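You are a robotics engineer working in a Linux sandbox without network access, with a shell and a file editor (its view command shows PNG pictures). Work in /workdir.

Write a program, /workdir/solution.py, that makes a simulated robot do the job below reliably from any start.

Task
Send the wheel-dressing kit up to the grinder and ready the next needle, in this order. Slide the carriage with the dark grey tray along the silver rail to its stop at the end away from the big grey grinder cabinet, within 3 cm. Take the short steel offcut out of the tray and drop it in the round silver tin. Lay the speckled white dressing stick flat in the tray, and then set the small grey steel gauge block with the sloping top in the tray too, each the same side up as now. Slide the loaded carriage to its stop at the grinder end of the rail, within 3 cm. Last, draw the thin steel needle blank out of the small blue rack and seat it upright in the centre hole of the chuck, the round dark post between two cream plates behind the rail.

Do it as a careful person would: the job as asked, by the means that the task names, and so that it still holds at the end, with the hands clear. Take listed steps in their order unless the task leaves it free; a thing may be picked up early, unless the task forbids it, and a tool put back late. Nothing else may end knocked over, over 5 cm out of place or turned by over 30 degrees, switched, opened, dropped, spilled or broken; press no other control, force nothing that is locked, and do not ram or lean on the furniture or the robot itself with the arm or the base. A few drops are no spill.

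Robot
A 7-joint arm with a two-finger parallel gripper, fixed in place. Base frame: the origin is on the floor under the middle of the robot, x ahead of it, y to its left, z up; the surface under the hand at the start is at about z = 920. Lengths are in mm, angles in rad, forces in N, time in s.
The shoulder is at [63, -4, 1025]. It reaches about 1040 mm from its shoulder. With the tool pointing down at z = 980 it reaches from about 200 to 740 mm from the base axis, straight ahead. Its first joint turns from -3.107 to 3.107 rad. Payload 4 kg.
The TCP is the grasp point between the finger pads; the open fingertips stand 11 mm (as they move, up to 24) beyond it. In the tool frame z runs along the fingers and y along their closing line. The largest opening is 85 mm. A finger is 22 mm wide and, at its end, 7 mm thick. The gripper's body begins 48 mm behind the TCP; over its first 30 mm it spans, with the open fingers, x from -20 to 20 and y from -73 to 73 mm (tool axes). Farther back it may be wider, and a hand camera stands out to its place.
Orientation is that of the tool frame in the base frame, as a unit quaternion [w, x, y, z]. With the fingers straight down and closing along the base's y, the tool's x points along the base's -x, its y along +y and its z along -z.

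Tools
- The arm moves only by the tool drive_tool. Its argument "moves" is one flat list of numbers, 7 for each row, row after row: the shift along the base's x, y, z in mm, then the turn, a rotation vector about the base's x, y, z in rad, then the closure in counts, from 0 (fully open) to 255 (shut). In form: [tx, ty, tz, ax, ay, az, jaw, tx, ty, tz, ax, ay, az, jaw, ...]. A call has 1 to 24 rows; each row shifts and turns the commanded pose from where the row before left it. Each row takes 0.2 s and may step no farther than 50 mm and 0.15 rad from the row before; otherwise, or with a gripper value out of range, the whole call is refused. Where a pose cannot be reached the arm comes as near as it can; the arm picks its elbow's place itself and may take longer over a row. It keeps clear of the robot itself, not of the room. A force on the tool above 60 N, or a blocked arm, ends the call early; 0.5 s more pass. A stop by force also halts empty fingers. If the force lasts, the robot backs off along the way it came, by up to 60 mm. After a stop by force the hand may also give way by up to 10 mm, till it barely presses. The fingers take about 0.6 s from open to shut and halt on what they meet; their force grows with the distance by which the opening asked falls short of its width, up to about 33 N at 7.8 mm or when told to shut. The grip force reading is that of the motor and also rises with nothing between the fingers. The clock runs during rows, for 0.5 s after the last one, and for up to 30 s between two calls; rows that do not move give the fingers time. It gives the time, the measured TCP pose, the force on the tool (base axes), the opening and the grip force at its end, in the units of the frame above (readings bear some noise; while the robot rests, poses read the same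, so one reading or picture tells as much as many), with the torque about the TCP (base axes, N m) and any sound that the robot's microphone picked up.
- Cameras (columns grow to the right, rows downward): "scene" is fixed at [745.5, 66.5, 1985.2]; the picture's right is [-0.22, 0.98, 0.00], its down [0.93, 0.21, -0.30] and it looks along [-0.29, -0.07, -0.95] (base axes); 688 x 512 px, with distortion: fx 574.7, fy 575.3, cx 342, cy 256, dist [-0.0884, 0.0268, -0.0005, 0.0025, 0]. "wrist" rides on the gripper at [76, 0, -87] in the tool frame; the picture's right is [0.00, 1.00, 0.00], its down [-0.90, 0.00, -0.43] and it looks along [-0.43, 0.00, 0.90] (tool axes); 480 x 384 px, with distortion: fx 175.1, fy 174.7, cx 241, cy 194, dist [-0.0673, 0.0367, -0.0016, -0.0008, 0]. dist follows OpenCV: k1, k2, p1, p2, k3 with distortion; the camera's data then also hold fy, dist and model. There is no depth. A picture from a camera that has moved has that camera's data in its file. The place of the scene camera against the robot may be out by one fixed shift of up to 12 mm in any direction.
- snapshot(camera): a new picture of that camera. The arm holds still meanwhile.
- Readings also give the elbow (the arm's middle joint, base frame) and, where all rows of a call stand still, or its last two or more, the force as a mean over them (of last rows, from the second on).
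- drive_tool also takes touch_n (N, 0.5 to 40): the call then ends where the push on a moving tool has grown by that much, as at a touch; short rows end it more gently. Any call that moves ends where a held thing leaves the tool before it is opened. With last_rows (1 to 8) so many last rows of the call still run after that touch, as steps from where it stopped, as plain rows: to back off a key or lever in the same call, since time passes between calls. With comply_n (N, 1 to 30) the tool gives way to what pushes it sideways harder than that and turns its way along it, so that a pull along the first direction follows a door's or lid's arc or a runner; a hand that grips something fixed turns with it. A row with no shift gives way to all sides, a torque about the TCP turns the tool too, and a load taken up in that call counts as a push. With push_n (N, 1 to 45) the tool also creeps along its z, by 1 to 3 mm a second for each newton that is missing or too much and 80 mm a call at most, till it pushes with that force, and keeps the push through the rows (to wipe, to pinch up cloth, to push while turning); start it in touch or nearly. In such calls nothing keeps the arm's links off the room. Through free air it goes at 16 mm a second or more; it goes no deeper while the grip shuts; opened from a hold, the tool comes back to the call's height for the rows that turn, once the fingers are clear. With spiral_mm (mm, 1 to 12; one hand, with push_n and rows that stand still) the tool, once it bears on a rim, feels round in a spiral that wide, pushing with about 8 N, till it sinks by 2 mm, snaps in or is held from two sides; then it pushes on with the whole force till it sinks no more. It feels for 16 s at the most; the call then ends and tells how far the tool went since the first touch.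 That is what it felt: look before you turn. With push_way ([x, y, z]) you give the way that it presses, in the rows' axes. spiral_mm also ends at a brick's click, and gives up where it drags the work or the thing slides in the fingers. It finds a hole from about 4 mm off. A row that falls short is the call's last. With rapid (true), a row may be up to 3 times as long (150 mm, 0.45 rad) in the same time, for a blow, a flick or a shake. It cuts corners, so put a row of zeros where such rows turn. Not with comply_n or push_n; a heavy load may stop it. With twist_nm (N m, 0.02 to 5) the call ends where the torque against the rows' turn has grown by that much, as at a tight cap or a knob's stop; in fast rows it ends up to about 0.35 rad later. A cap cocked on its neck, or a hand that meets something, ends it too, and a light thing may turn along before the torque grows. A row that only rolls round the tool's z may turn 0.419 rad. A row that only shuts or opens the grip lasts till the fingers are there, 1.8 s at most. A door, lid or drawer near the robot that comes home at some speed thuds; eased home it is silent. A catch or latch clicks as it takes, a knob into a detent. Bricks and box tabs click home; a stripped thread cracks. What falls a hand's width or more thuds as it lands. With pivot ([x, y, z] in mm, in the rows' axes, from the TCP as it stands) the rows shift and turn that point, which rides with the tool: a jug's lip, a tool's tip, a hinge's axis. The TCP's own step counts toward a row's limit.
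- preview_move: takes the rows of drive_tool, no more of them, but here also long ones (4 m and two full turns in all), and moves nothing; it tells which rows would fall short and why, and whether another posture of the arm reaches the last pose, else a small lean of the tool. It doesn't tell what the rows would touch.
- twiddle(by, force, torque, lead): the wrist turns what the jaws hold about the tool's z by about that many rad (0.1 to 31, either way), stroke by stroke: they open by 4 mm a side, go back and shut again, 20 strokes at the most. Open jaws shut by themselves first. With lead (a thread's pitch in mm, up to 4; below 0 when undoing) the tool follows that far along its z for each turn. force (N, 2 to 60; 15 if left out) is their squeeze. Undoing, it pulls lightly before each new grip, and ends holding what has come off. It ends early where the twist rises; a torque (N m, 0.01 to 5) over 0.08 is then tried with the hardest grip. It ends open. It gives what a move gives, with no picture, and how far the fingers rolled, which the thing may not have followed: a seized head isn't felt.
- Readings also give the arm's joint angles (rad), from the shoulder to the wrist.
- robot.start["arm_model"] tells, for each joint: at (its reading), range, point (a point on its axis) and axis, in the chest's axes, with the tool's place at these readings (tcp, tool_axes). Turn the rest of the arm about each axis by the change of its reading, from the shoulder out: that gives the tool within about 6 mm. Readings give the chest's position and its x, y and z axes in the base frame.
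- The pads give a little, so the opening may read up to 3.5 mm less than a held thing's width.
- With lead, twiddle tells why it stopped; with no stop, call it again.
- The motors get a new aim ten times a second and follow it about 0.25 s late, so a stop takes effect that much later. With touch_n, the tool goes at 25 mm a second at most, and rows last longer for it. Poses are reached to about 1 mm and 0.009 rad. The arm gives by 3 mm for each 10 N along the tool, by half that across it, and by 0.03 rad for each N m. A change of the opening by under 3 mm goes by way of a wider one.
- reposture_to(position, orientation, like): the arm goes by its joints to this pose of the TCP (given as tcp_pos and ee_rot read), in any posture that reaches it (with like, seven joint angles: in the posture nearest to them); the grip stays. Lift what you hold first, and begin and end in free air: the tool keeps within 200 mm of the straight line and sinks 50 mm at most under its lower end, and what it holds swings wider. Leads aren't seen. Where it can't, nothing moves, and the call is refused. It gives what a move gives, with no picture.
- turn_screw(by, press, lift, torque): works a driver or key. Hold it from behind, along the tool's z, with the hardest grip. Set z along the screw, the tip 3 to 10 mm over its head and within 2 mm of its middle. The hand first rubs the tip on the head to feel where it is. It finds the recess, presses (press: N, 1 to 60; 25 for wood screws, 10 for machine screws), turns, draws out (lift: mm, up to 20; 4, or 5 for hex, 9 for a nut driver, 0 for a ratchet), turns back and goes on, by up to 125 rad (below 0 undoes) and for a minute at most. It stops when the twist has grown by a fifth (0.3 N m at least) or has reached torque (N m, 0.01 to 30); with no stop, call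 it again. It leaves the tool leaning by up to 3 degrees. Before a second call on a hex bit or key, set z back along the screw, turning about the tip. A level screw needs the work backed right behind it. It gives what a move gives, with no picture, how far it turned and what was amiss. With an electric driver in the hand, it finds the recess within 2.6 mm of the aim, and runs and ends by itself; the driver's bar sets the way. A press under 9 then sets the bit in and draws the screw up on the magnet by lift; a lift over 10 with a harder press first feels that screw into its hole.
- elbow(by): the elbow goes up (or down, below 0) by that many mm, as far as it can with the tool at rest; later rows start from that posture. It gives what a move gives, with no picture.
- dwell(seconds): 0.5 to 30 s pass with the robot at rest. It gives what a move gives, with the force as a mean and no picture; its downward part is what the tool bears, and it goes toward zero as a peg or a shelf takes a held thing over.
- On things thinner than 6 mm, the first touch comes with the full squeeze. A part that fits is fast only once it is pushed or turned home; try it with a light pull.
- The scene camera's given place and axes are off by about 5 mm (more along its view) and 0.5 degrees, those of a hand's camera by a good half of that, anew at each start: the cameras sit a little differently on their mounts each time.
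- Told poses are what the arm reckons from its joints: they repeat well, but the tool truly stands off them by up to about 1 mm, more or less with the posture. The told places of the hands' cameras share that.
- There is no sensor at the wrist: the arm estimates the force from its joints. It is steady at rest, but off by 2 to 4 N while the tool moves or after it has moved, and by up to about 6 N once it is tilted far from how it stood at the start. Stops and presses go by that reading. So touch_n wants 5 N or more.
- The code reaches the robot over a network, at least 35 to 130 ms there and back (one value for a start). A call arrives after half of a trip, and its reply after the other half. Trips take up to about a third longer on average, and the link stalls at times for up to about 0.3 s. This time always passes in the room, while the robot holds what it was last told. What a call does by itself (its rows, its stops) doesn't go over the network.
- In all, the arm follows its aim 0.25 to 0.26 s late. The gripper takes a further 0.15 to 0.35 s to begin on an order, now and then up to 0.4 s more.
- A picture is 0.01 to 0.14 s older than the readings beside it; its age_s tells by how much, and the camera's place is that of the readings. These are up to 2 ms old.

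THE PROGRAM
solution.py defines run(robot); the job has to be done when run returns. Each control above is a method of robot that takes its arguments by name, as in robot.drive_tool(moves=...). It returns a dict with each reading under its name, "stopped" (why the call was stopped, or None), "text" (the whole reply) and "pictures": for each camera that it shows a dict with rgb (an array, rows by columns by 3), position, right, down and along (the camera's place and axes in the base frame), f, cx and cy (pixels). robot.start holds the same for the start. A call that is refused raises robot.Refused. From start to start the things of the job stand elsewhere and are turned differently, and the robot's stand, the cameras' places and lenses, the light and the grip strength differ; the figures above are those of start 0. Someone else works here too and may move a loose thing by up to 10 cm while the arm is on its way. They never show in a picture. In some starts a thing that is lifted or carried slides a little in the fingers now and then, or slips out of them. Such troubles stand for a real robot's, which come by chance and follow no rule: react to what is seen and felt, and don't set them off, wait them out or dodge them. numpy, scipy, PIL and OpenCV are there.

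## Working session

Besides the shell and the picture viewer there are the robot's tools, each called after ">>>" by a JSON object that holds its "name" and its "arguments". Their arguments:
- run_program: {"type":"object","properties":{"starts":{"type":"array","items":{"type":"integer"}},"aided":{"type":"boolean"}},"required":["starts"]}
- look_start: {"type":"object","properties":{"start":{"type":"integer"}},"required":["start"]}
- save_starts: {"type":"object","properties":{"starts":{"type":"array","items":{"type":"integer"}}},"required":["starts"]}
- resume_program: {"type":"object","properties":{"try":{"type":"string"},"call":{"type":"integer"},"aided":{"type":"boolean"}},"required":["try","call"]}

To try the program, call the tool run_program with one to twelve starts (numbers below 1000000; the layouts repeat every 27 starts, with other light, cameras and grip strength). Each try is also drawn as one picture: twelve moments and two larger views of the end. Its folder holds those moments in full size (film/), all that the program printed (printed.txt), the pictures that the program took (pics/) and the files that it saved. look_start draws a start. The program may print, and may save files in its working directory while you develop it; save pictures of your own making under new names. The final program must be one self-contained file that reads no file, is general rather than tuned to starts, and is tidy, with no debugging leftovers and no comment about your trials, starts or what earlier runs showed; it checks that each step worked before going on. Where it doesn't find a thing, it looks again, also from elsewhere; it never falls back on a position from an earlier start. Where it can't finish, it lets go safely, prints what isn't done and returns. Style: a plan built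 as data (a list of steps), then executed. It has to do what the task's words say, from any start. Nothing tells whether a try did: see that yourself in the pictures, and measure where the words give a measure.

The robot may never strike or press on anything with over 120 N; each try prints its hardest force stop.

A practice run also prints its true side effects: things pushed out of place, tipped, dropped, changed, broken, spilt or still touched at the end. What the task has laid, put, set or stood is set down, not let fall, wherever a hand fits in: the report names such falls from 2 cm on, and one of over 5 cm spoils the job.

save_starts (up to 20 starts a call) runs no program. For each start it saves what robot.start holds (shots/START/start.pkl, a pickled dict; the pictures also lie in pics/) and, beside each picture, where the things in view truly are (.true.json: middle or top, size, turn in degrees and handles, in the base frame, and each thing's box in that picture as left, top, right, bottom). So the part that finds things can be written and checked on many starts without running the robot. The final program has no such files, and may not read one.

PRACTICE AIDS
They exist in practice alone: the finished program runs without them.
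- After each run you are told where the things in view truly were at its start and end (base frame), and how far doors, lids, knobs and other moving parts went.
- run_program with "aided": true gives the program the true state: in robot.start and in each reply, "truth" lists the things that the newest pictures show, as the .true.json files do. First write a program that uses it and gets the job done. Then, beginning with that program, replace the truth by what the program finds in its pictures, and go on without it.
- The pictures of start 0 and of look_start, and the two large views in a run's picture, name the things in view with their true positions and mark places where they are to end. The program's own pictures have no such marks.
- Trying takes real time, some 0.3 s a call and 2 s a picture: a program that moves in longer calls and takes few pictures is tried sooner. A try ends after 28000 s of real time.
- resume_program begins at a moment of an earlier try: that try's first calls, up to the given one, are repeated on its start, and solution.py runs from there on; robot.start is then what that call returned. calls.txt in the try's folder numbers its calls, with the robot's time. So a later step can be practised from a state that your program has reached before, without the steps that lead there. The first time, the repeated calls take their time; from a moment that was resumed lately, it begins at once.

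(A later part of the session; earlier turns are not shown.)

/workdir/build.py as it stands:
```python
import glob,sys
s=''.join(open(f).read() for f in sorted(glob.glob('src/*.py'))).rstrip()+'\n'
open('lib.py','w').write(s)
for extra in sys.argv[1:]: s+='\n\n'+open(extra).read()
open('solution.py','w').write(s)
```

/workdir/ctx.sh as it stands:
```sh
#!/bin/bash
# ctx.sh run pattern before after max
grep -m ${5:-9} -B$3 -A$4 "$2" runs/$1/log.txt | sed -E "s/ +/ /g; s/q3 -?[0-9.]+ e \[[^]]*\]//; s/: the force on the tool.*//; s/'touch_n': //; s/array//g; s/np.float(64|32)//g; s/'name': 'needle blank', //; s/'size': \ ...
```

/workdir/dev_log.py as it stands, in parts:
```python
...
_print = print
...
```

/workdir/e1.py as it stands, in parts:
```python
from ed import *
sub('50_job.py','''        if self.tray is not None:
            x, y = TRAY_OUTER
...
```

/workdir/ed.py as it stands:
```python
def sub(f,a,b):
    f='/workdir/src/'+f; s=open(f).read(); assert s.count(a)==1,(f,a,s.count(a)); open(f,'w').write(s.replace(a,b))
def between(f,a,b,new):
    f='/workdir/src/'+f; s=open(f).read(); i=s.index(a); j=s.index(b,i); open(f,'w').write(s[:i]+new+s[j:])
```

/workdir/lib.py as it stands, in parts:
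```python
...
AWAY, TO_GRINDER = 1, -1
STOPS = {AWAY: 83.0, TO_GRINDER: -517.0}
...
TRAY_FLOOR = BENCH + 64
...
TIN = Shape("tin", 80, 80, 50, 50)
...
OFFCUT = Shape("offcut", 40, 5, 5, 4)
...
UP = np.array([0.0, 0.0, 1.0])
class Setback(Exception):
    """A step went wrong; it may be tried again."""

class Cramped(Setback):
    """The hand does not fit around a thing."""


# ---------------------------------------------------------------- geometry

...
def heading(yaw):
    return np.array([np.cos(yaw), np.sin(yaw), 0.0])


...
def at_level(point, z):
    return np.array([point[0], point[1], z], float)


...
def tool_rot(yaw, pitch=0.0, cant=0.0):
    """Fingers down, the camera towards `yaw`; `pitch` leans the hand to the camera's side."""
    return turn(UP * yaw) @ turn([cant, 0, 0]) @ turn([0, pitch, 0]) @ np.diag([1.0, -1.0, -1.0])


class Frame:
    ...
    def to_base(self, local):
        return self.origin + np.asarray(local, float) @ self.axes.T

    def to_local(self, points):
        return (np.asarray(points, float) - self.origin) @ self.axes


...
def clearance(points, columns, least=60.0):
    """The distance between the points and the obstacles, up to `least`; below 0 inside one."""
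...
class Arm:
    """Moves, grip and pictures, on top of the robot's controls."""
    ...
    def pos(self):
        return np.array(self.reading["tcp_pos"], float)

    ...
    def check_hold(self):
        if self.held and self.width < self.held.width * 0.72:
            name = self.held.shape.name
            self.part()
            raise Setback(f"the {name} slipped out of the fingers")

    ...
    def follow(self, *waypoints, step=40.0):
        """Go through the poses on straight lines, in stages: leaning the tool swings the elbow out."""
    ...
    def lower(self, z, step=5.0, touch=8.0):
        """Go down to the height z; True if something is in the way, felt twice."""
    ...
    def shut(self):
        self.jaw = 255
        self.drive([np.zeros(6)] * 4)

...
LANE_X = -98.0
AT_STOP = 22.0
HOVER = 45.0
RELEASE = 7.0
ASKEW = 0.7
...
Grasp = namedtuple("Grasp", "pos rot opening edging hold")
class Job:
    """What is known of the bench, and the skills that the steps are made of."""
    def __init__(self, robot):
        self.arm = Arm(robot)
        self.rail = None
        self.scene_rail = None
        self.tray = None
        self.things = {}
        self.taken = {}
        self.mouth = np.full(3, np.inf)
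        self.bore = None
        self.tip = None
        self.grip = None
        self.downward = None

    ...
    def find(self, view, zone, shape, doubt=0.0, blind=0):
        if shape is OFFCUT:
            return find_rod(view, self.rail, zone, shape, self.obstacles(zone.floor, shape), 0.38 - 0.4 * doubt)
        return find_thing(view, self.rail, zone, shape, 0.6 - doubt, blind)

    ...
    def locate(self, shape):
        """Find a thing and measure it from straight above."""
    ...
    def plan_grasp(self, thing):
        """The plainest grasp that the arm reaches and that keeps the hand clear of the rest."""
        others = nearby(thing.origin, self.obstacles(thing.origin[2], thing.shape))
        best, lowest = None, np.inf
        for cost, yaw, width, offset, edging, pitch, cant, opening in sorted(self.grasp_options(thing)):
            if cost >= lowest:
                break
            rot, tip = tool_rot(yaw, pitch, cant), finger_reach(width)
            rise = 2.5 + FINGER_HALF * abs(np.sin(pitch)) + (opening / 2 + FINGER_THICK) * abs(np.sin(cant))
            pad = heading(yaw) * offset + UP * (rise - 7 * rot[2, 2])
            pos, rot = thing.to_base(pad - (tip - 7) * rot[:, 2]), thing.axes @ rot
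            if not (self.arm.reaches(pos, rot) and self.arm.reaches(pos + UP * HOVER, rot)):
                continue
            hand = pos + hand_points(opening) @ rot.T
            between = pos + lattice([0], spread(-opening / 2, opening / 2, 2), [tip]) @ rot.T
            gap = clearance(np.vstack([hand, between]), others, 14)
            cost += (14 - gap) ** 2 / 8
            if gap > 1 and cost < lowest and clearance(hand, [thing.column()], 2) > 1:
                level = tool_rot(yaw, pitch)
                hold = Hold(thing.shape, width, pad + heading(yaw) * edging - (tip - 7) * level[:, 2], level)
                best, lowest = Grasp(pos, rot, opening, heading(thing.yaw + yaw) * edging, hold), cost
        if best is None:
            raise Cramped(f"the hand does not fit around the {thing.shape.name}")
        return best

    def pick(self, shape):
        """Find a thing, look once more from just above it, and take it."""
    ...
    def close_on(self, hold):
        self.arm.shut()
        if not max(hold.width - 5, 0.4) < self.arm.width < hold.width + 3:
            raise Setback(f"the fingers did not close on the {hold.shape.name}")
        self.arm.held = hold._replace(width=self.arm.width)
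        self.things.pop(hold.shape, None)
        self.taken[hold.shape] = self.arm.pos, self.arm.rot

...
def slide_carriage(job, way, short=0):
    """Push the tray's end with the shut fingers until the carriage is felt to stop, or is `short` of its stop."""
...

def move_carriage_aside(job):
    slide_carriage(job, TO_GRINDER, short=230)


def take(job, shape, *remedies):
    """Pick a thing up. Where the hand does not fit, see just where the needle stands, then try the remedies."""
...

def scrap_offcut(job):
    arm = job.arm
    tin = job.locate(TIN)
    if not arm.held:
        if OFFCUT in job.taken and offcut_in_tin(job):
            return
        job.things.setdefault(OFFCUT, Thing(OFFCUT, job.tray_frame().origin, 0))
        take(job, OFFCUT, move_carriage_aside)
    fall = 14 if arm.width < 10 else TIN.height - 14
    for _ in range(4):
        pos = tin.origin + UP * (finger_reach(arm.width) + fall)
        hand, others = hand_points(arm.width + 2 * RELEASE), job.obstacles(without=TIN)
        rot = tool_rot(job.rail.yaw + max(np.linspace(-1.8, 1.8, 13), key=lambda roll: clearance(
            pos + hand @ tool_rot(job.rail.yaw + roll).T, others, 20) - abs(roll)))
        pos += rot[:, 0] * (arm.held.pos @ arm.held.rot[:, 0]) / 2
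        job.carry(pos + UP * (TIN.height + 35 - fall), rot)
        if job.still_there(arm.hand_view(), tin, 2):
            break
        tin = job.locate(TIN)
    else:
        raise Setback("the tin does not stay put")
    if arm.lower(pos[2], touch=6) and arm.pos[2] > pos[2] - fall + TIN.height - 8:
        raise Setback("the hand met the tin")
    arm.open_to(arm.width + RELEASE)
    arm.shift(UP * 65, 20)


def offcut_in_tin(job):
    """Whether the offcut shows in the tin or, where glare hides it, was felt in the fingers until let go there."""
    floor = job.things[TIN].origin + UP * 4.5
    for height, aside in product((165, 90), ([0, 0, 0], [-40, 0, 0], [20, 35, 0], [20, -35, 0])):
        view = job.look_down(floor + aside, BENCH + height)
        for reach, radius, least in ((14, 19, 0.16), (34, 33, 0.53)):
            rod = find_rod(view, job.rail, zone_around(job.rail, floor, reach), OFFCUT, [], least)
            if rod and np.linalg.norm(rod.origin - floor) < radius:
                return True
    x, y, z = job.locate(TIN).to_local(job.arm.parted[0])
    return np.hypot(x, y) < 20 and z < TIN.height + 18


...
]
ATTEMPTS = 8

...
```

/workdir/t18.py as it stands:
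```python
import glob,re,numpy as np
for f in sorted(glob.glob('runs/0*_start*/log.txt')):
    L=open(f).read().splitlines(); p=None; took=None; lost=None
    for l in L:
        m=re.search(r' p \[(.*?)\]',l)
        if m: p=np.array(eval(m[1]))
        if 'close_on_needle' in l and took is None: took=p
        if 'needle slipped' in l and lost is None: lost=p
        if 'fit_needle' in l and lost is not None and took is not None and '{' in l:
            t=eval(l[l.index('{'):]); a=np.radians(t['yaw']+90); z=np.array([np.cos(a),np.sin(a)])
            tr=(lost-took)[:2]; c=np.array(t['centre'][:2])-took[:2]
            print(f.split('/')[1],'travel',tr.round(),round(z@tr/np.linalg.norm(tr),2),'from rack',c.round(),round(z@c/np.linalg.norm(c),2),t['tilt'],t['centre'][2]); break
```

```bash
cd /workdir && python3 t18.py | grep ^028; grep -h "fit_needle" runs/028_start6[78]/log.txt | cut -c1-260; grep -n "snap" runs/028_start63/log.txt | sed -n 20,24p;  sed -n 86,93p runs/028_start63/log.txt | cut -c1-100
```

```text
028_start63 travel [64.  5.] 0.62 from rack [112.  28.] 0.48 90 922.0
028_start64 travel [81.  1.] 1.0 from rack [132.   4.] 0.99 106 953.0
028_start65 travel [95. 39.] -0.4 from rack [122.  14.] -0.64 90 922.0
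028_start66 travel [80. 14.] 0.98 from rack [119.   8.] 1.0 108 956.0
028_start67 travel [127.  36.] 0.24 from rack [117. -29.] -0.27 90 922.0
028_start68 travel [170. 179.] 0.06 from rack [135.  78.] -0.22 82 930.0
    fit_needle Rod(middle=array([430.39,  46.34, 922.69]), way=array([ 0.02, -1.  ,  0.02]), score=np.float32(0.8842658)) {'name': 'needle blank', 'centre': [431.0, 47.0, 922.0], 'size': [3.0, 3.0, 120.0], 'yaw': 2.0, 'tilt': 90, 'foot_top_z': [919.0, 924.0]}
    fit_needle Rod(middle=array([499.9 ,  74.76, 928.6 ]), way=array([ 0.53, -0.83,  0.19]), score=np.float32(0.9325091)) {'name': 'needle blank', 'centre': [500.0, 77.0, 930.0], 'size': [3.0, 3.0, 120.0], 'yaw': 43.0, 'tilt': 82, 'foot_top_z': [919.0, 941.0]}
    fit_needle Rod(middle=array([423.11, 315.81, 921.93]), way=array([ 0., -1.,  0.]), score=np.float32(0.9463434)) {'name': 'needle blank', 'centre': [424.0, 316.0, 922.0], 'size': [3.0, 3.0, 120.0], 'yaw': -179.0, 'tilt': 90, 'foot_top_z': [919.0, 924.0]}
77:52 snap wrist
79:54 snap wrist
81:56 snap wrist
84:58 snap wrist
88:61 snap wrist
59 drive 20 [-89.8 121.5  -0.6] 180  t 102.9 p [315.5, 209.4, 1104.7] F [2.1, 0.4, 0.6] w 25.0 q3 -0
60 drive 2 [ -0.8  -0.7 -24.7] 180  t 103.8 p [314.8, 207.4, 1080.1] F [0.7, 0.6, 1.2] w 25.0 q3 -0.
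61 snap wrist
62 drive 3 [40.1 38.9 -0.1] 180  t 105.1 p [355.5, 247.5, 1080.0] F [-0.4, 0.5, 1.3] w 25.0 q3 -0.43
63 snap wrist
64 drive 3 [39.7 36.3  0. ] 180  t 106.3 p [394.9, 283.1, 1080.5] F [0.6, 1.9, 0.6] w 25.0 q3 -0.466
65 snap wrist
    fit_needle Rod(middle=array([424.28, 172.89, 922.5 ]), way=array([ 0.67, -0.74,  0.04]), score=n
```

```bash
cd /workdir && cat dev_l3.py dev_l5.py dev_drop2.py; cat > dev_cramp.py <<'E'
PLAN = PLAN[:4]
_drive = Arm.drive; _once = []
_carry = Job.carry
def _carry2(s, pos, rot):
    if s.arm.held.shape is OFFCUT and not _once:
        _once.append(1); rng = np.random.default_rng(int(s.arm.robot.start['pictures']['wrist']['position'][0] * 10 + s.arm.robot.start['pictures']['scene']['position'][0] * 10))
        r = tool_rot(s.rail.yaw + np.pi / 2 + rng.uniform(-.4, .4)); y = rng.uniform(-20, 60)
        s.arm.follow((at_level(s.arm.pos, 1060), s.arm.rot), (s.rail.to_base([-71, y, 1060]), r), (s.rail.to_base([-71, y, 1015]), r))
        s.arm.reading = s.arm.robot.drive_tool(moves=[0, 0, 0, 0, 0, 0, 225] * 4); _print('DROP', s.arm.pos); s.arm.shut()
    _carry(s, pos, rot)
Job.carry = _carry2
_mca = move_carriage_aside
def move_carriage_aside(j): _print('ASIDE'); _mca(j)
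_ln = locate_needle
def locate_needle(j): _print('NEEDLE'); return _ln(j)
E
python3 build.py dev_log.py dev_cramp.py
```

```text
LAST = 3
LAST = 5
PLAN = PLAN[:LAST] + PLAN[7:]
ATTEMPTS = 4
_drive = Arm.drive; _once = []
def _drive2(s, steps, **k):
    if s.held and s.held.shape not in _once and np.linalg.norm(np.sum(steps, 0)[:2]) > 60:
        _once.append(s.held.shape); rng = np.random.default_rng(len(_once) + int(s.robot.start['pictures']['wrist']['f'] * 100))
        n = rng.integers(1, len(steps) - 5); steps = steps[:n + 5]
        if n > 19: _drive(s, steps[:n - 15]); steps = steps[n - 15:]; n = 15
        jaw = round(float(np.interp(s.width + 6, [0, 1, 18, 42, 64.8, WIDE_OPEN], [255, 248, 200, 130, 60, 0])))
        s.reading = s.robot.drive_tool(moves=[float(v) for i, st in enumerate(steps[:24]) for v in (*st, 255 if i < n else jaw)])
        print('DROP', s.held.shape.name, s.pos); s.shut()
    return _drive(s, steps, **k)
Arm.drive = _drive2
_att = attempt
def attempt(job, step):
    if not _att(job, step): print('FAILED', step.text); job.back_off()
    return True
```

>>> {"name": "run_program", "arguments": {"starts": [1004,1006,74,71], "aided": true}}

```text
start 1004: the program ran to its end; ended at 252 s after 132 calls; force stops 2, the hardest at 71 N; side effects: scrap tin was pushed out of place; picture: runs/029_start1004/film.png
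truly, at the start (base frame, mm): shuttle carriage middle [583.0, -100.0, 978.0], slid to 250.0 (shut 0.0, open 600.0); steel offcut middle [580.0, -120.0, 986.0], turned 0.0 degrees; scrap tin middle [400.0, -89.0, 945.0], turned -78.0 degrees; white dressing stick middle [496.0, 375.0, 932.0], turned 99.0 degrees; shuttle tray top [581.0, -100.0, 984.0], turned -90.0 degrees; angle gauge block middle [363.0, 308.0, 932.0], turned -178.0 degrees; needle blank middle [406.0, 98.0, 986.0], turned -90.0 degrees; index chuck bore top [685.0, 167.0, 1000.0], turned -90.0 degrees; speed switch middle [165.0, -373.0, 1100.0], turned to 0.0 degrees (shut 0.0, open 90.0); mode switch middle [165.0, -373.0, 1000.0], turned to 0.0 degrees (shut 0.0, open 90.0); blue needle rack middle [440.0, 100.0, 942.0], turned 0.0 degrees; needle pallet middle [710.0, -21.0, 1176.0], turned -91.0 degrees; needle pallet middle [711.0, -22.0, 1196.0], turned -90.0 degrees; needle pallet middle [711.0, -23.0, 1155.0], turned -90.0 degrees; needle pallet middle [710.0, -22.0, 1135.0], turned -90.0 degrees; needle pallet middle [711.0, -21.0, 1114.0], turned -91.0 degrees
truly, at the end (base frame, mm): shuttle carriage middle [583.0, 250.0, 978.0], slid to 600.0 (shut 0.0, open 600.0); steel offcut middle [572.0, 284.0, 991.0], turned -84.0 degrees; scrap tin middle [570.0, 312.0, 1009.0], turned 7.0 degrees; white dressing stick middle [497.0, 374.0, 932.0], turned 99.0 degrees; shuttle tray top [581.0, 250.0, 984.0], turned -90.0 degrees; angle gauge block middle [363.0, 308.0, 932.0], turned -178.0 degrees; needle blank middle [406.0, 98.0, 986.0], turned -90.0 degrees; index chuck bore top [685.0, 167.0, 1000.0], turned -90.0 degrees; blue needle rack middle [440.0, 100.0, 942.0], turned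 0.0 degrees; index chuck middle [685.0, 167.0, 1006.0], turned to 0.0 degrees (shut 0.0, open 240.0); needle pallet middle [710.0, -21.0, 1176.0], turned -91.0 degrees; needle pallet middle [710.0, -22.0, 1135.0], turned -90.0 degrees; needle pallet middle [711.0, -23.0, 1155.0], turned -90.0 degrees; needle pallet middle [711.0, -22.0, 1196.0], turned -90.0 degrees; needle pallet middle [711.0, -21.0, 1114.0], turned -91.0 degrees; needle pallet middle [710.0, -23.0, 1094.0], turned -90.0 degrees
truly, parts that move: shuttle carriage slides from 0 (shut) to 600 (open) mm: 250 at the start, 250 to 600 on the way, 600 at the end; speed switch turns from 0 (shut) to 90 (open) degrees: 0 at the start, 0 to 0 on the way, 0 at the end; mode switch turns from 0 (shut) to 90 (open) degrees: 0 at the start, 0 to 0 on the way, 0 at the end; start button slides from 0 (shut) to 4 (open) mm: -0 at the start, -0 to -0 on the way, -0 at the end; index chuck turns from 0 (shut) to 240 (open) degrees: 0 at the start, 0 to 0 on the way, 0 at the end; white index wheel turns from 0 (shut) to 240 (open) degrees: 0 at the start, 0 to 0 on the way, 0 at the end; coolant switch turns from 0 (shut) to 90 (open) degrees: 0 at the start, 0 to 0 on the way, 0 at the end
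drop the offcut in the tin: the offcut slipped out of the fingers
lay the dressing stick in the tray: the arm did not get where it was sent
lay the dressing stick in the tray: the arm did not get where it was sent
lay the dressing stick in the tray: the arm did not get where it was sent
lay the dressing stick in the tray: the arm did not get where it was sent
lay the dressing stick in the tray: the arm did not get where it was sent
lay the dressing stick in the tray: the arm did not get where it was sent
lay the dressing stick in the tray: the arm did not get where it was sent
lay the dressing stick in the tray: the arm did not get where it was sent
Not done: lay the dressing stick in the tray

start 1006: the program ran to its end; ended at 824 s after 323 calls; force stops 0; side effects: scrap tin was pushed out of place; scrap tin was dropped, not set down; picture: runs/029_start1006/film.png
truly, at the start (base frame, mm): shuttle carriage middle [533.0, -100.0, 978.0], slid to 250.0 (shut 0.0, open 600.0); steel offcut middle [530.0, -120.0, 986.0], turned 0.0 degrees; scrap tin middle [395.0, 33.0, 945.0], turned -84.0 degrees; white dressing stick middle [379.0, 335.0, 932.0], turned 39.0 degrees; shuttle tray top [531.0, -100.0, 984.0], turned -90.0 degrees; angle gauge block middle [283.0, 193.0, 932.0], turned 167.0 degrees; needle blank middle [316.0, 124.0, 986.0], turned -90.0 degrees; index chuck bore top [635.0, 167.0, 1000.0], turned -90.0 degrees; blue needle rack middle [350.0, 126.0, 942.0], turned 0.0 degrees; needle pallet middle [660.0, -21.0, 1176.0], turned -91.0 degrees; needle pallet middle [661.0, -22.0, 1196.0], turned -90.0 degrees; needle pallet middle [661.0, -23.0, 1155.0], turned -90.0 degrees; needle pallet middle [660.0, -22.0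, 1135.0], turned -90.0 degrees; needle pallet middle [661.0, -21.0, 1114.0], turned -91.0 degrees; needle pallet middle [660.0, -23.0, 1094.0], turned -90.0 degrees; needle pallet middle [661.0, -22.0, 1073.0], turned -90.0 degrees
truly, at the end (base frame, mm): shuttle carriage middle [533.0, 250.0, 978.0], slid to 600.0 (shut 0.0, open 600.0); steel offcut middle [333.0, 427.0, 927.0], turned -45.0 degrees; scrap tin middle [351.0, 408.0, 945.0], turned -83.0 degrees; white dressing stick middle [380.0, 335.0, 932.0], turned 39.0 degrees; shuttle tray top [531.0, 250.0, 984.0], turned -90.0 degrees; angle gauge block middle [283.0, 193.0, 932.0], turned 167.0 degrees; needle blank middle [315.0, 129.0, 986.0], turned -89.0 degrees; index chuck bore top [635.0, 167.0, 1000.0], turned -90.0 degrees; blue needle rack middle [350.0, 126.0, 942.0], turned 0.0 degrees; index chuck middle [635.0, 167.0, 1006.0], turned to 0.0 degrees (shut 0.0, open 240.0); needle pallet middle [660.0, -21.0, 1176.0], turned -91.0 degrees; needle pallet middle [660.0, -22.0, 1135.0], turned -90.0 degrees; needle pallet middle [661.0, -23.0, 1155.0], turned -90.0 degrees; needle pallet middle [661.0, -22.0, 1196.0], turned -90.0 degrees; needle pallet middle [661.0, -21.0, 1114.0], turned -91.0 degrees; white index wheel middle [604.0, 368.0, 975.0], turned to 0.0 degrees (shut 0.0, open 240.0)
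truly, parts that move: shuttle carriage slides from 0 (shut) to 600 (open) mm: 250 at the start, 250 to 600 on the way, 600 at the end; index chuck turns from 0 (shut) to 240 (open) degrees: 0 at the start, 0 to 0 on the way, 0 at the end; white index wheel turns from 0 (shut) to 240 (open) degrees: 0 at the start, 0 to 0 on the way, 0 at the end; speed switch turns from 0 (shut) to 90 (open) degrees: 0 at the start, 0 to 0 on the way, 0 at the end; mode switch turns from 0 (shut) to 90 (open) degrees: 0 at the start, 0 to 0 on the way, 0 at the end
DROP [ 464.7  163.8 1014.8]
drop the offcut in the tin: the offcut slipped out of the fingers
lay the dressing stick in the tray: the fingers met something beside the dressing stick
lay the dressing stick in the tray: the fingers met something beside the dressing stick
lay the dressing stick in the tray: the fingers met something beside the dressing stick
lay the dressing stick in the tray: the dressing stick is nowhere to be seen
lay the dressing stick in the tray: the dressing stick is nowhere to be seen
lay the dressing stick in the tray: the dressing stick is nowhere to be seen
lay the dressing stick in the tray: the dressing stick is nowhere to be seen
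lay the dressing stick in the tray: the dressing stick is nowhere to be seen
Not done: lay the dressing stick in the tray

start 74: the program ran to its end; ended at 458 s after 301 calls; force stops 0; side effects: none; picture: runs/029_start74/film.png
truly, at the start (base frame, mm): shuttle carriage middle [583.0, -50.0, 978.0], slid to 250.0 (shut 0.0, open 600.0); steel offcut middle [580.0, -70.0, 986.0], turned 0.0 degrees; scrap tin middle [487.0, 39.0, 945.0], turned -65.0 degrees; white dressing stick middle [443.0, 329.0, 932.0], turned -22.0 degrees; shuttle tray top [581.0, -50.0, 984.0], turned -90.0 degrees; angle gauge block middle [390.0, 506.0, 932.0], turned -180.0 degrees; needle blank middle [420.0, 148.0, 986.0], turned -90.0 degrees; index chuck bore top [685.0, 217.0, 1000.0], turned -90.0 degrees; blue needle rack middle [454.0, 150.0, 942.0], turned 0.0 degrees; needle pallet middle [710.0, 29.0, 1176.0], turned -91.0 degrees; needle pallet middle [711.0, 28.0, 1196.0], turned -90.0 degrees; needle pallet middle [711.0, 27.0, 1155.0], turned -90.0 degrees; needle pallet middle [710.0, 28.0, 1135.0], turned -90.0 degrees; needle pallet middle [711.0, 29.0, 1114.0], turned -91.0 degrees; needle pallet middle [710.0, 27.0, 1094.0], turned -90.0 degrees; needle pallet middle [711.0, 28.0, 1073.0], turned -90.0 degrees
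truly, at the end (base frame, mm): shuttle carriage middle [583.0, 300.0, 978.0], slid to 600.0 (shut 0.0, open 600.0); steel offcut middle [524.0, 263.0, 922.0], turned 176.0 degrees; scrap tin middle [487.0, 39.0, 945.0], turned -65.0 degrees; white dressing stick middle [444.0, 331.0, 932.0], turned -20.0 degrees; shuttle tray top [581.0, 300.0, 984.0], turned -90.0 degrees; angle gauge block middle [390.0, 506.0, 932.0], turned -180.0 degrees; needle blank middle [420.0, 148.0, 986.0], turned -90.0 degrees; index chuck bore top [685.0, 217.0, 1000.0], turned -90.0 degrees; blue needle rack middle [454.0, 150.0, 942.0], turned 0.0 degrees; index chuck middle [685.0, 217.0, 1006.0], turned to 0.0 degrees (shut 0.0, open 240.0); needle pallet middle [710.0, 29.0, 1176.0], turned -91.0 degrees; needle pallet middle [710.0, 28.0, 1135.0], turned -90.0 degrees; needle pallet middle [711.0, 27.0, 1155.0], turned -90.0 degrees; needle pallet middle [711.0, 28.0, 1196.0], turned -90.0 degrees; needle pallet middle [711.0, 29.0, 1114.0], turned -91.0 degrees; white index wheel middle [654.0, 418.0, 975.0], turned to 0.0 degrees (shut 0.0, open 240.0)
truly, parts that move: shuttle carriage slides from 0 (shut) to 600 (open) mm: 250 at the start, 250 to 600 on the way, 600 at the end; index chuck turns from 0 (shut) to 240 (open) degrees: 0 at the start, 0 to 0 on the way, 0 at the end; white index wheel turns from 0 (shut) to 240 (open) degrees: 0 at the start, 0 to 0 on the way, 0 at the end
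DROP [ 514.2  209.8 1015.7]
drop the offcut in the tin: the offcut slipped out of the fingers
drop the offcut in the tin: the fingers did not come down beside the offcut
drop the offcut in the tin: the fingers did not come down beside the offcut
drop the offcut in the tin: the fingers did not come down beside the offcut
drop the offcut in the tin: the fingers did not come down beside the offcut
drop the offcut in the tin: the fingers did not come down beside the offcut
drop the offcut in the tin: the fingers did not come down beside the offcut
drop the offcut in the tin: the fingers did not close on the offcut
Not done: drop the offcut in the tin; lay the dressing stick in the tray

start 71: the program ran to its end; ended at 652 s after 371 calls; force stops 0; side effects: none; picture: runs/029_start71/film.png
truly, at the start (base frame, mm): shuttle carriage middle [583.0, -100.0, 978.0], slid to 250.0 (shut 0.0, open 600.0); steel offcut middle [580.0, -120.0, 986.0], turned 0.0 degrees; scrap tin middle [478.0, -133.0, 945.0], turned 24.0 degrees; white dressing stick middle [446.0, 448.0, 932.0], turned -77.0 degrees; shuttle tray top [581.0, -100.0, 984.0], turned -90.0 degrees; angle gauge block middle [459.0, 591.0, 932.0], turned 3.0 degrees; needle blank middle [406.0, 98.0, 986.0], turned -90.0 degrees; index chuck bore top [685.0, 167.0, 1000.0], turned -90.0 degrees; blue needle rack middle [440.0, 100.0, 942.0], turned 0.0 degrees; index chuck middle [685.0, 167.0, 1006.0], turned to 0.0 degrees (shut 0.0, open 240.0); needle pallet middle [710.0, -21.0, 1176.0], turned -91.0 degrees; needle pallet middle [711.0, -22.0, 1196.0], turned -90.0 degrees; needle pallet middle [711.0, -23.0, 1155.0], turned -90.0 degrees; needle pallet middle [710.0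, -22.0, 1135.0], turned -90.0 degrees; white index wheel middle [654.0, 368.0, 975.0], turned to 0.0 degrees (shut 0.0, open 240.0); needle pallet middle [711.0, -21.0, 1114.0], turned -91.0 degrees
truly, at the end (base frame, mm): shuttle carriage middle [583.0, 249.0, 978.0], slid to 599.0 (shut 0.0, open 600.0); steel offcut middle [524.0, 204.0, 923.0], turned -3.0 degrees; scrap tin middle [478.0, -133.0, 945.0], turned 24.0 degrees; white dressing stick middle [446.0, 448.0, 932.0], turned -77.0 degrees; shuttle tray top [581.0, 249.0, 984.0], turned -90.0 degrees; angle gauge block middle [459.0, 591.0, 932.0], turned 3.0 degrees; needle blank middle [406.0, 98.0, 986.0], turned -90.0 degrees; index chuck bore top [685.0, 167.0, 1000.0], turned -90.0 degrees; blue needle rack middle [440.0, 100.0, 942.0], turned 0.0 degrees; index chuck middle [685.0, 167.0, 1006.0], turned to 0.0 degrees (shut 0.0, open 240.0); needle pallet middle [710.0, -21.0, 1176.0], turned -91.0 degrees; needle pallet middle [710.0, -22.0, 1135.0], turned -90.0 degrees; needle pallet middle [711.0, -23.0, 1155.0], turned -90.0 degrees; needle pallet middle [711.0, -22.0, 1196.0], turned -90.0 degrees; needle pallet middle [711.0, -21.0, 1114.0], turned -91.0 degrees; needle pallet middle [710.0, -23.0, 1094.0], turned -90.0 degrees
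truly, parts that move: shuttle carriage slides from 0 (shut) to 600 (open) mm: 250 at the start, 250 to 600 on the way, 599 at the end; index chuck turns from 0 (shut) to 240 (open) degrees: 0 at the start, 0 to 0 on the way, 0 at the end; white index wheel turns from 0 (shut) to 240 (open) degrees: 0 at the start, 0 to 0 on the way, 0 at the end; speed switch turns from 0 (shut) to 90 (open) degrees: 0 at the start, 0 to 0 on the way, 0 at the end; mode switch turns from 0 (shut) to 90 (open) degrees: 0 at the start, 0 to 0 on the way, 0 at the end; start button slides from 0 (shut) to 4 (open) mm: -0 at the start, -0 to -0 on the way, -0 at the end; coolant switch turns from 0 (shut) to 90 (open) degrees: 0 at the start, 0 to 0 on the way, 0 at the end
DROP [ 515.2  153.1 1016.6]
drop the offcut in the tin: the offcut slipped out of the fingers
drop the offcut in the tin: the fingers did not close on the offcut
drop the offcut in the tin: the fingers did not close on the offcut
drop the offcut in the tin: the fingers did not close on the offcut
drop the offcut in the tin: the fingers did not close on the offcut
drop the offcut in the tin: the fingers did not close on the offcut
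drop the offcut in the tin: the fingers did not close on the offcut
drop the offcut in the tin: the fingers did not close on the offcut
Not done: drop the offcut in the tin; lay the dressing stick in the tray
```

```bash
cd /workdir && ./ctx.sh 029_start1006 "Done: drop the offcut" 22 14 | cut -c1-170
```

```text
86 drive 2 [ 0. 0. 20.] 255 [450.3, 190.0, 962.9] F [2.0, 0.1, -1.7] w 40.0  
87 drive 13 [ -58.9 -154.4 123.3] 255 [390.2, 36.2, 1085.9] F [2.3, 0.0, -0.5] w 40.0  
88 snap wrist ('offcut', [398.0, 34.0, 1065.0], -17.0, 90)
 saw tin [396.1 33.2 920. ] 180 0.81 err [1.1 0.2]
89 drive 22 [ 0. 0. -107.7] 255 {6} [391.0, 35.9, 978.3] F [0.5, -1.4, 1.9] w 40.0  
90 drive 3 [0. 0. 0.] 115 [390.7, 36.1, 978.3] F [1.1, -1.8, 0.3] w 46.4  
91 drive 4 [ 0. 0. 65.] 115 [390.7, 35.4, 1042.8] F [1.2, -0.8, -3.0] w 46.4  
92 drive 3 [-63. 19.9 42.2] 115 [328.0, 55.5, 1084.7] F [2.1, -1.1, -0.8] w 46.4  
93 snap wrist
 saw offcut NOTHING
 saw offcut NOTHING
94 drive 2 [-38.1 5.9 0.3] 115 [289.7, 61.0, 1085.5] F [2.1, -0.5, -0.9] w 46.4  
95 snap wrist
 saw offcut NOTHING
 saw offcut NOTHING
96 drive 3 [62.2 39.7 -0.5] 115 [352.0, 101.2, 1084.6] F [0.9, -0.6, -1.3] w 46.4  
97 snap wrist
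 saw offcut NOTHING
 saw offcut NOTHING
98 drive 4 [ 13.6 -51.6 0.4] 115 [365.4, 49.2, 1085.2] F [1.6, 1.6, -0.7] w 46.4  
99 snap wrist
 saw offcut [395.6 38.2 924.5] 54 0.24 err [ 45.6 -27.8]
## Done: drop the offcut in the tin
100 drive 10 [-62.8 301.2 19.8] 115 [303.0, 350.3, 1105.1] F [1.9, 0.0, 0.4] w 46.4  
101 snap wrist
 saw rack [350.8 127. 920. ] 180 0.87 err [0.8 1. ]
 saw gauge block [281.1 193.6 920. ] 77 0.64 err [-1.9 0.6]
102 drive 3 [-45.1 27.2 -0.1] 115 [257.9, 377.4, 1105.3] F [2.0, -0.4, -0.9] w 46.4  
103 snap wrist
 saw rack [350.8 128.1 920. ] 5 0.72 err [0.8 2.1]
104 drive 4 [ 87. -38.4 -0.3] 115 [345.3, 338.9, 1104.7] F [0.6, -0.4, -0.9] w 46.4  
105 snap wrist
 saw rack [350. 125.8 920. ] 180 0.86 err [ 0. -0.2]
 saw dressing stick [380.2 334.2 920. ] 40 0.62 err [ 1.2 -0.8]
 saw gauge block [280.1 188.6 920. ] 74 0.75 err [-2.9 -4.4]
 grasp [380.23 334.17 946.09] z [ 0. 0. -1.] y [ 0.65 -0.76 0. ] 43.0 [ 0. 0. 26.09] gap 35.1
106 drive 3 [0. 0. 0.] 127 [345.2, 339.0, 1104.6] F [1.0, -0.4, -0.1] w 42.4  heard: thud
```

```bash
cd /workdir && ./ctx.sh 029_start71 "did not close" 13 0 2 | cut -c1-170; ./ctx.sh 029_start74 "did not come" 9 0 1 | cut -c1-170; grep "grasp" runs/029_start7[14]/log.txt | cut -c25-190
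```

```text
83 snap wrist
 saw rack [442.5 98.7 920. ] 1 0.76 err [ 2.5 -1.3]
 saw offcut [522.3 191.8 920. ] 90 0.54 err [ 0.3 -3.2]
 grasp [501.28 191.83 944.72] z [ 0. 0. -1.] y [-0. -1. 0.] 58.0 [-0. -7. 24.72] gap 6.0
84 drive 3 [ 50.6 -2.5 -60.4] 81 [502.1, 191.6, 989.9] F [-0.2, 2.0, 0.5] w 58.3  
85 snap wrist
 saw offcut NOTHING
86 drive 9 [ 0. 0. -42.6] 81 {8.0} [501.9, 192.0, 947.4] F [-1.7, 1.7, 0.8] w 58.3  
87 drive 17 [ 0. 0. -16.1] 81 {6} [501.8, 192.0, 940.0] F [-2.6, -0.6, 1.3] w 58.7  stopped in row 14
88 drive 6 [ 0. 0. -6.] 81 {6} [502.0, 192.2, 941.5] F [-2.2, -0.2, 4.6] w 52.6  stopped in row 6
89 drive 1 [0. 0. 3.5] 81 [501.5, 192.0, 943.4] F [-0.5, -0.5, -0.7] w 58.0  
90 drive 14 [14. -0. 0.] 81 {6} [508.2, 192.2, 943.7] F [-2.7, 1.0, 0.7] w 58.0  stopped in row 10
91 drive 4 [0. 0. 0.] 255 [508.1, 191.8, 944.9] F [-1.3, -1.7, 1.0] w 0.0  
## drop the offcut in the tin: the fingers did not close on the offcut
--
 saw rack [441.7 99.7 920. ] 179 0.81 err [ 1.7 -0.3]
 saw offcut [526.3 200.8 920. ] 90 0.52 err [ 2.3 -3.2]
 grasp [505.29 200.82 944.72] z [ 0. 0. -1.] y [-0. -1. 0.] 58.0 [-0. -7. 24.72] gap 2.0
135 drive 6 [ 99. -30.2 54.8] 81 [506.2, 199.8, 1104.1] F [-2.5, 0.5, -0.3] w 58.0  
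136 drive 4 [ -0.9 1. -114.4] 81 [504.9, 201.3, 990.2] F [-1.9, 1.1, 0.2] w 58.0  
137 snap wrist
 saw offcut NOTHING
138 drive 9 [ 0. 0. -42.9] 81 {8.0} [505.3, 201.4, 947.2] F [-1.7, -0.4, 2.3] w 58.0  
139 drive 16 [ 0. 0. -15.9] 81 {6} [504.9, 201.0, 940.8] F [-3.4, 1.0, 0.6] w 58.0  stopped in row 10
140 drive 6 [ 0. 0. -6.] 81 {6} [504.8, 201.1, 940.7] F [-1.8, 0.1, 1.1] w 58.0  stopped in row 5
141 drive 1 [0. 0. 3.5] 81 [504.7, 201.3, 943.8] F [-2.1, -0.8, 0.0] w 58.0  
142 drive 14 [14. -0. 0.] 81 {6} [508.0, 201.2, 944.0] F [-3.1, 0.1, -0.6] w 57.6  stopped in row 7
143 drive 4 [0. 0. 0.] 255 [508.5, 201.4, 945.1] F [-1.5, 1.4, 1.7] w 0.0  
## drop the offcut in the tin: the fingers did not close on the offcut
86 snap wrist
 saw rack [455.2 150.8 920. ] 180 0.81 err [1.2 0.8]
 saw offcut [519. 250.4 920. ] 88 0.72 err [-0. 0.4]
 grasp [497.97 250.98 944.72] z [ 0. 0. -1.] y [-0.03 -1. 0. ] 58.0 [ 0. 7. 24.72] gap 2.4
87 drive 4 [ 52.1 -9.7 -60.1] 81 [498.9, 251.0, 988.9] F [-0.4, -1.6, 0.1] w 58.5  
88 snap wrist
 saw offcut NOTHING
89 drive 9 [ 0. 0. -41.6] 81 {8.0} [498.5, 251.0, 957.8] F [0.3, -1.9, -0.7] w 58.5  stopped in row 9
90 drive 6 [ 0. 0. -6.] 81 {8.0} [498.2, 251.9, 957.7] F [0.1, -1.6, 0.5] w 58.5  stopped in row 6
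## drop the offcut in the tin: the fingers did not come down beside the offcut
:    grasp [ 580.35  227.08 1011.66] z [ 0.01  0.15 -0.99] y [ 1.   -0.09  0.  ] 23.0 [ 2.51 -0.   27.66] gap 11.4
:    grasp [500.78 193.33 944.72] z [ 0.  0. -1.] y [-0. -1.  0.] 58.0 [-0.   -7.   24.72] gap 6.5
:    grasp [501.28 191.83 944.72] z [ 0.  0. -1.] y [-0. -1.  0.] 58.0 [-0.   -7.   24.72] gap 6.0
:    grasp [ 554.88  117.6  1010.11] z [-0.   -0.15 -0.99] y [ 1.   -0.01  0.  ] 58.0 [ 0.   -4.73 26.11] gap 5.4
:    grasp [501.3  205.83 944.72] z [ 0.  0. -1.] y [-0. -1.  0.] 58.0 [-0.   -7.   24.72] gap 6.0
:    grasp [505.29 200.82 944.72] z [ 0.  0. -1.] y [-0. -1.  0.] 58.0 [-0.   -7.   24.72] gap 2.0
:    grasp [505.29 200.82 944.72] z [ 0.  0. -1.] y [-0. -1.  0.] 58.0 [-0.   -7.   24.72] gap 2.0
:    grasp [505.79 201.32 944.72] z [ 0.  0. -1.] y [-0. -1.  0.] 58.0 [-0.   -7.   24.72] gap 1.5
:    grasp [505.79 200.32 944.72] z [ 0.  0. -1.] y [-0. -1.  0.] 58.0 [-0.   -7.   24.72] gap 1.5
:    grasp [505.79 201.32 944.72] z [ 0.  0. -1.] y [-0. -1.  0.] 58.0 [-0.   -7.   24.72] gap 1.5
:    grasp [505.79 200.32 944.72] z [ 0.  0. -1.] y [-0. -1.  0.] 58.0 [-0.   -7.   24.72] gap 1.5
:    grasp [505.79 200.82 944.72] z [ 0.  0. -1.] y [-0. -1.  0.] 58.0 [-0.   -7.   24.72] gap 1.5
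:    grasp [505.79 200.32 944.72] z [ 0.  0. -1.] y [-0. -1.  0.] 58.0 [-0.   -7.   24.72] gap 1.5
:    grasp [505.23 201.26 944.72] z [ 0.  0. -1.] y [-0.02 -1.    0.  ] 58.0 [-0.   -7.   24.72] gap 1.3
:    grasp [505.21 201.26 944.72] z [ 0.  0. -1.] y [-0.02 -1.    0.  ] 58.0 [-0.   -7.   24.72] gap 1.3
:    grasp [505.79 200.82 944.72] z [ 0.  0. -1.] y [-0. -1.  0.] 58.0 [-0.   -7.   24.72] gap 1.5
:    grasp [ 580.55  281.8  1011.66] z [-0.   -0.15 -0.99] y [ 1. -0.  0.] 23.0 [-2.51  0.   27.66] gap 9.2
:    grasp [495.68 253.59 944.72] z [ 0.  0. -1.] y [-0.12 -0.99  0.  ] 58.0 [ 0.    7.   24.72] gap 2.4
:    grasp [497.97 250.98 944.72] z [ 0.  0. -1.] y [-0.03 -1.    0.  ] 58.0 [ 0.    7.   24.72] gap 2.4
:    grasp [498.42 250.16 944.72] z [ 0.  0. -1.] y [-0.02 -1.    0.  ] 58.0 [-0.   -7.   24.72] gap 2.4
:    grasp [497.42 251.13 944.72] z [ 0.  0. -1.] y [-0.06 -1.    0.  ] 58.0 [ 0.    7.   24.72] gap 2.4
:    grasp [497.99 250.32 944.72] z [ 0.  0. -1.] y [-0.03 -1.    0.  ] 58.0 [ 0.    7.   24.72] gap 2.4
:    grasp [496.93 250.47 944.72] z [ 0.  0. -1.] y [-0.08 -1.    0.  ] 58.0 [ 0.    7.   24.72] gap 2.4
:    grasp [497.99 250.32 944.72] z [ 0.  0. -1.] y [-0.03 -1.    0.  ] 58.0 [ 0.    7.   24.72] gap 2.4
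:    grasp [497.47 251.63 944.72] z [ 0.  0. -1.] y [-0.06 -1.    0.  ] 58.0 [ 0.    7.   24.72] gap 2.4
:    grasp [498.98 249.71 944.72] z [ 0.  0. -1.] y [-0. -1.  0.] 58.0 [-0.   -7.   24.72] gap 2.4
:    grasp [497.05 251.97 944.72] z [ 0.  0. -1.] y [-0.08 -1.    0.  ] 58.0 [ 0.    7.   24.72] gap 2.4
:    grasp [498.04 250.32 944.72] z [ 0.  0. -1.] y [-0.03 -1.    0.  ] 58.0 [ 0.    7.   24.72] gap 2.4
:    grasp [497.05 251.97 944.72] z [ 0.  0. -1.] y [-0.08 -1.    0.  ] 58.0 [ 0.    7.   24.72] gap 2.4
:    grasp [498.42 250.15 944.72] z [ 0.  0. -1.] y [-0.02 -1.    0.  ] 58.0 [-0.   -7.   24.72] gap 2.4
:    grasp [497.98 250.22 944.72] z [ 0.  0. -1.] y [-0. -1.  0.] 58.0 [-0.   -7.   24.72] gap 2.4
```

```bash
cd /workdir && python3 - <<'E'
from ed import *
sub('00_head.py','''

class Cramped(Setback):
    """The hand does not fit around a thing."""
''','')
sub('50_job.py','raise Cramped(','raise Setback(')
sub('60_steps.py','raise Cramped(','raise Setback(')
between('60_steps.py','def move_carriage_aside(job):','def scrap_offcut(job):','''def take(job, shape):
    """Pick a thing up. After a miss, gain room: see just where the needle stands, then move the carriage aside."""
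    job.tries += 1
    if job.tries == 2:
        locate_needle(job)
    in_tray = shape in job.things and job.things[shape].origin[2] > TRAY_FLOOR - 1
    if job.tries > 2 and shape is OFFCUT and shape in job.taken and not in_tray and job.tray > ASIDE + 50:
        slide_carriage(job, TO_GRINDER, short=ASIDE - STOPS[TO_GRINDER])
    job.pick(shape)


''')
sub('60_steps.py','take(job, OFFCUT, move_carriage_aside)','take(job, OFFCUT)')
sub('60_steps.py','ATTEMPTS = 8','ATTEMPTS = 10')
sub('50_job.py','AT_STOP = 22.0\n','AT_STOP = 22.0\nASIDE = -290.0\n')
sub('50_job.py','        self.taken = {}\n','        self.taken = {}\n        self.tries = 0\n        self.missed = []\n')
sub('50_job.py','''        self.things.pop(hold.shape, None)
''','''        self.tries, self.missed = 0, []
        self.things.pop(hold.shape, None)
''')
sub('50_job.py','''        if shape is OFFCUT:
            growth''','''        self.missed.append(grasp.pos)
        if shape is OFFCUT:
            growth''')
sub('50_job.py','''            gap = clearance(np.vstack([hand, between]), others, 14)
            cost += (14 - gap) ** 2 / 8
''','''            slide = heading(thing.yaw + yaw) * edging
            gap = clearance(np.vstack([hand, between]), others, 14)
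            if edging:
                gap = min(gap, clearance(hand + slide, others, 14) + 5)
            cost += (14 - gap) ** 2 / 8 + 8 * sum(np.linalg.norm(pos - missed) < 4 for missed in self.missed)
''')
sub('50_job.py','Grasp(pos, rot, opening, heading(thing.yaw + yaw) * edging, hold)','Grasp(pos, rot, opening, slide, hold)')
sub('60_steps.py','fall = 14 if arm.width < 10 else TIN.height - 14','fall = 14 if arm.width < 10 else TIN.height + 2')
sub('60_steps.py','''    if arm.lower(pos[2], touch=6) and arm.pos[2] > pos[2] - fall + TIN.height - 8:''','''    if arm.lower(pos[2], touch=6) and arm.pos[2] > pos[2] + max(TIN.height - 8 - fall, 4):''')
sub('60_steps.py','''    floor = job.things[TIN].origin + UP * 4.5
''','''    tin = job.locate(TIN)
    floor = tin.origin + UP * 4.5
''')
sub('60_steps.py','job.locate(TIN).to_local(job.arm.parted[0])','tin.to_local(job.arm.parted[0])')
sub('60_steps.py','z < TIN.height + 18','z < TIN.height + 30')
E
sed -i '/_mca/d' dev_cramp.py; python3 build.py dev_log.py dev_cramp.py;  awk 'length>120' lib.py
```

```text
(no output)
```

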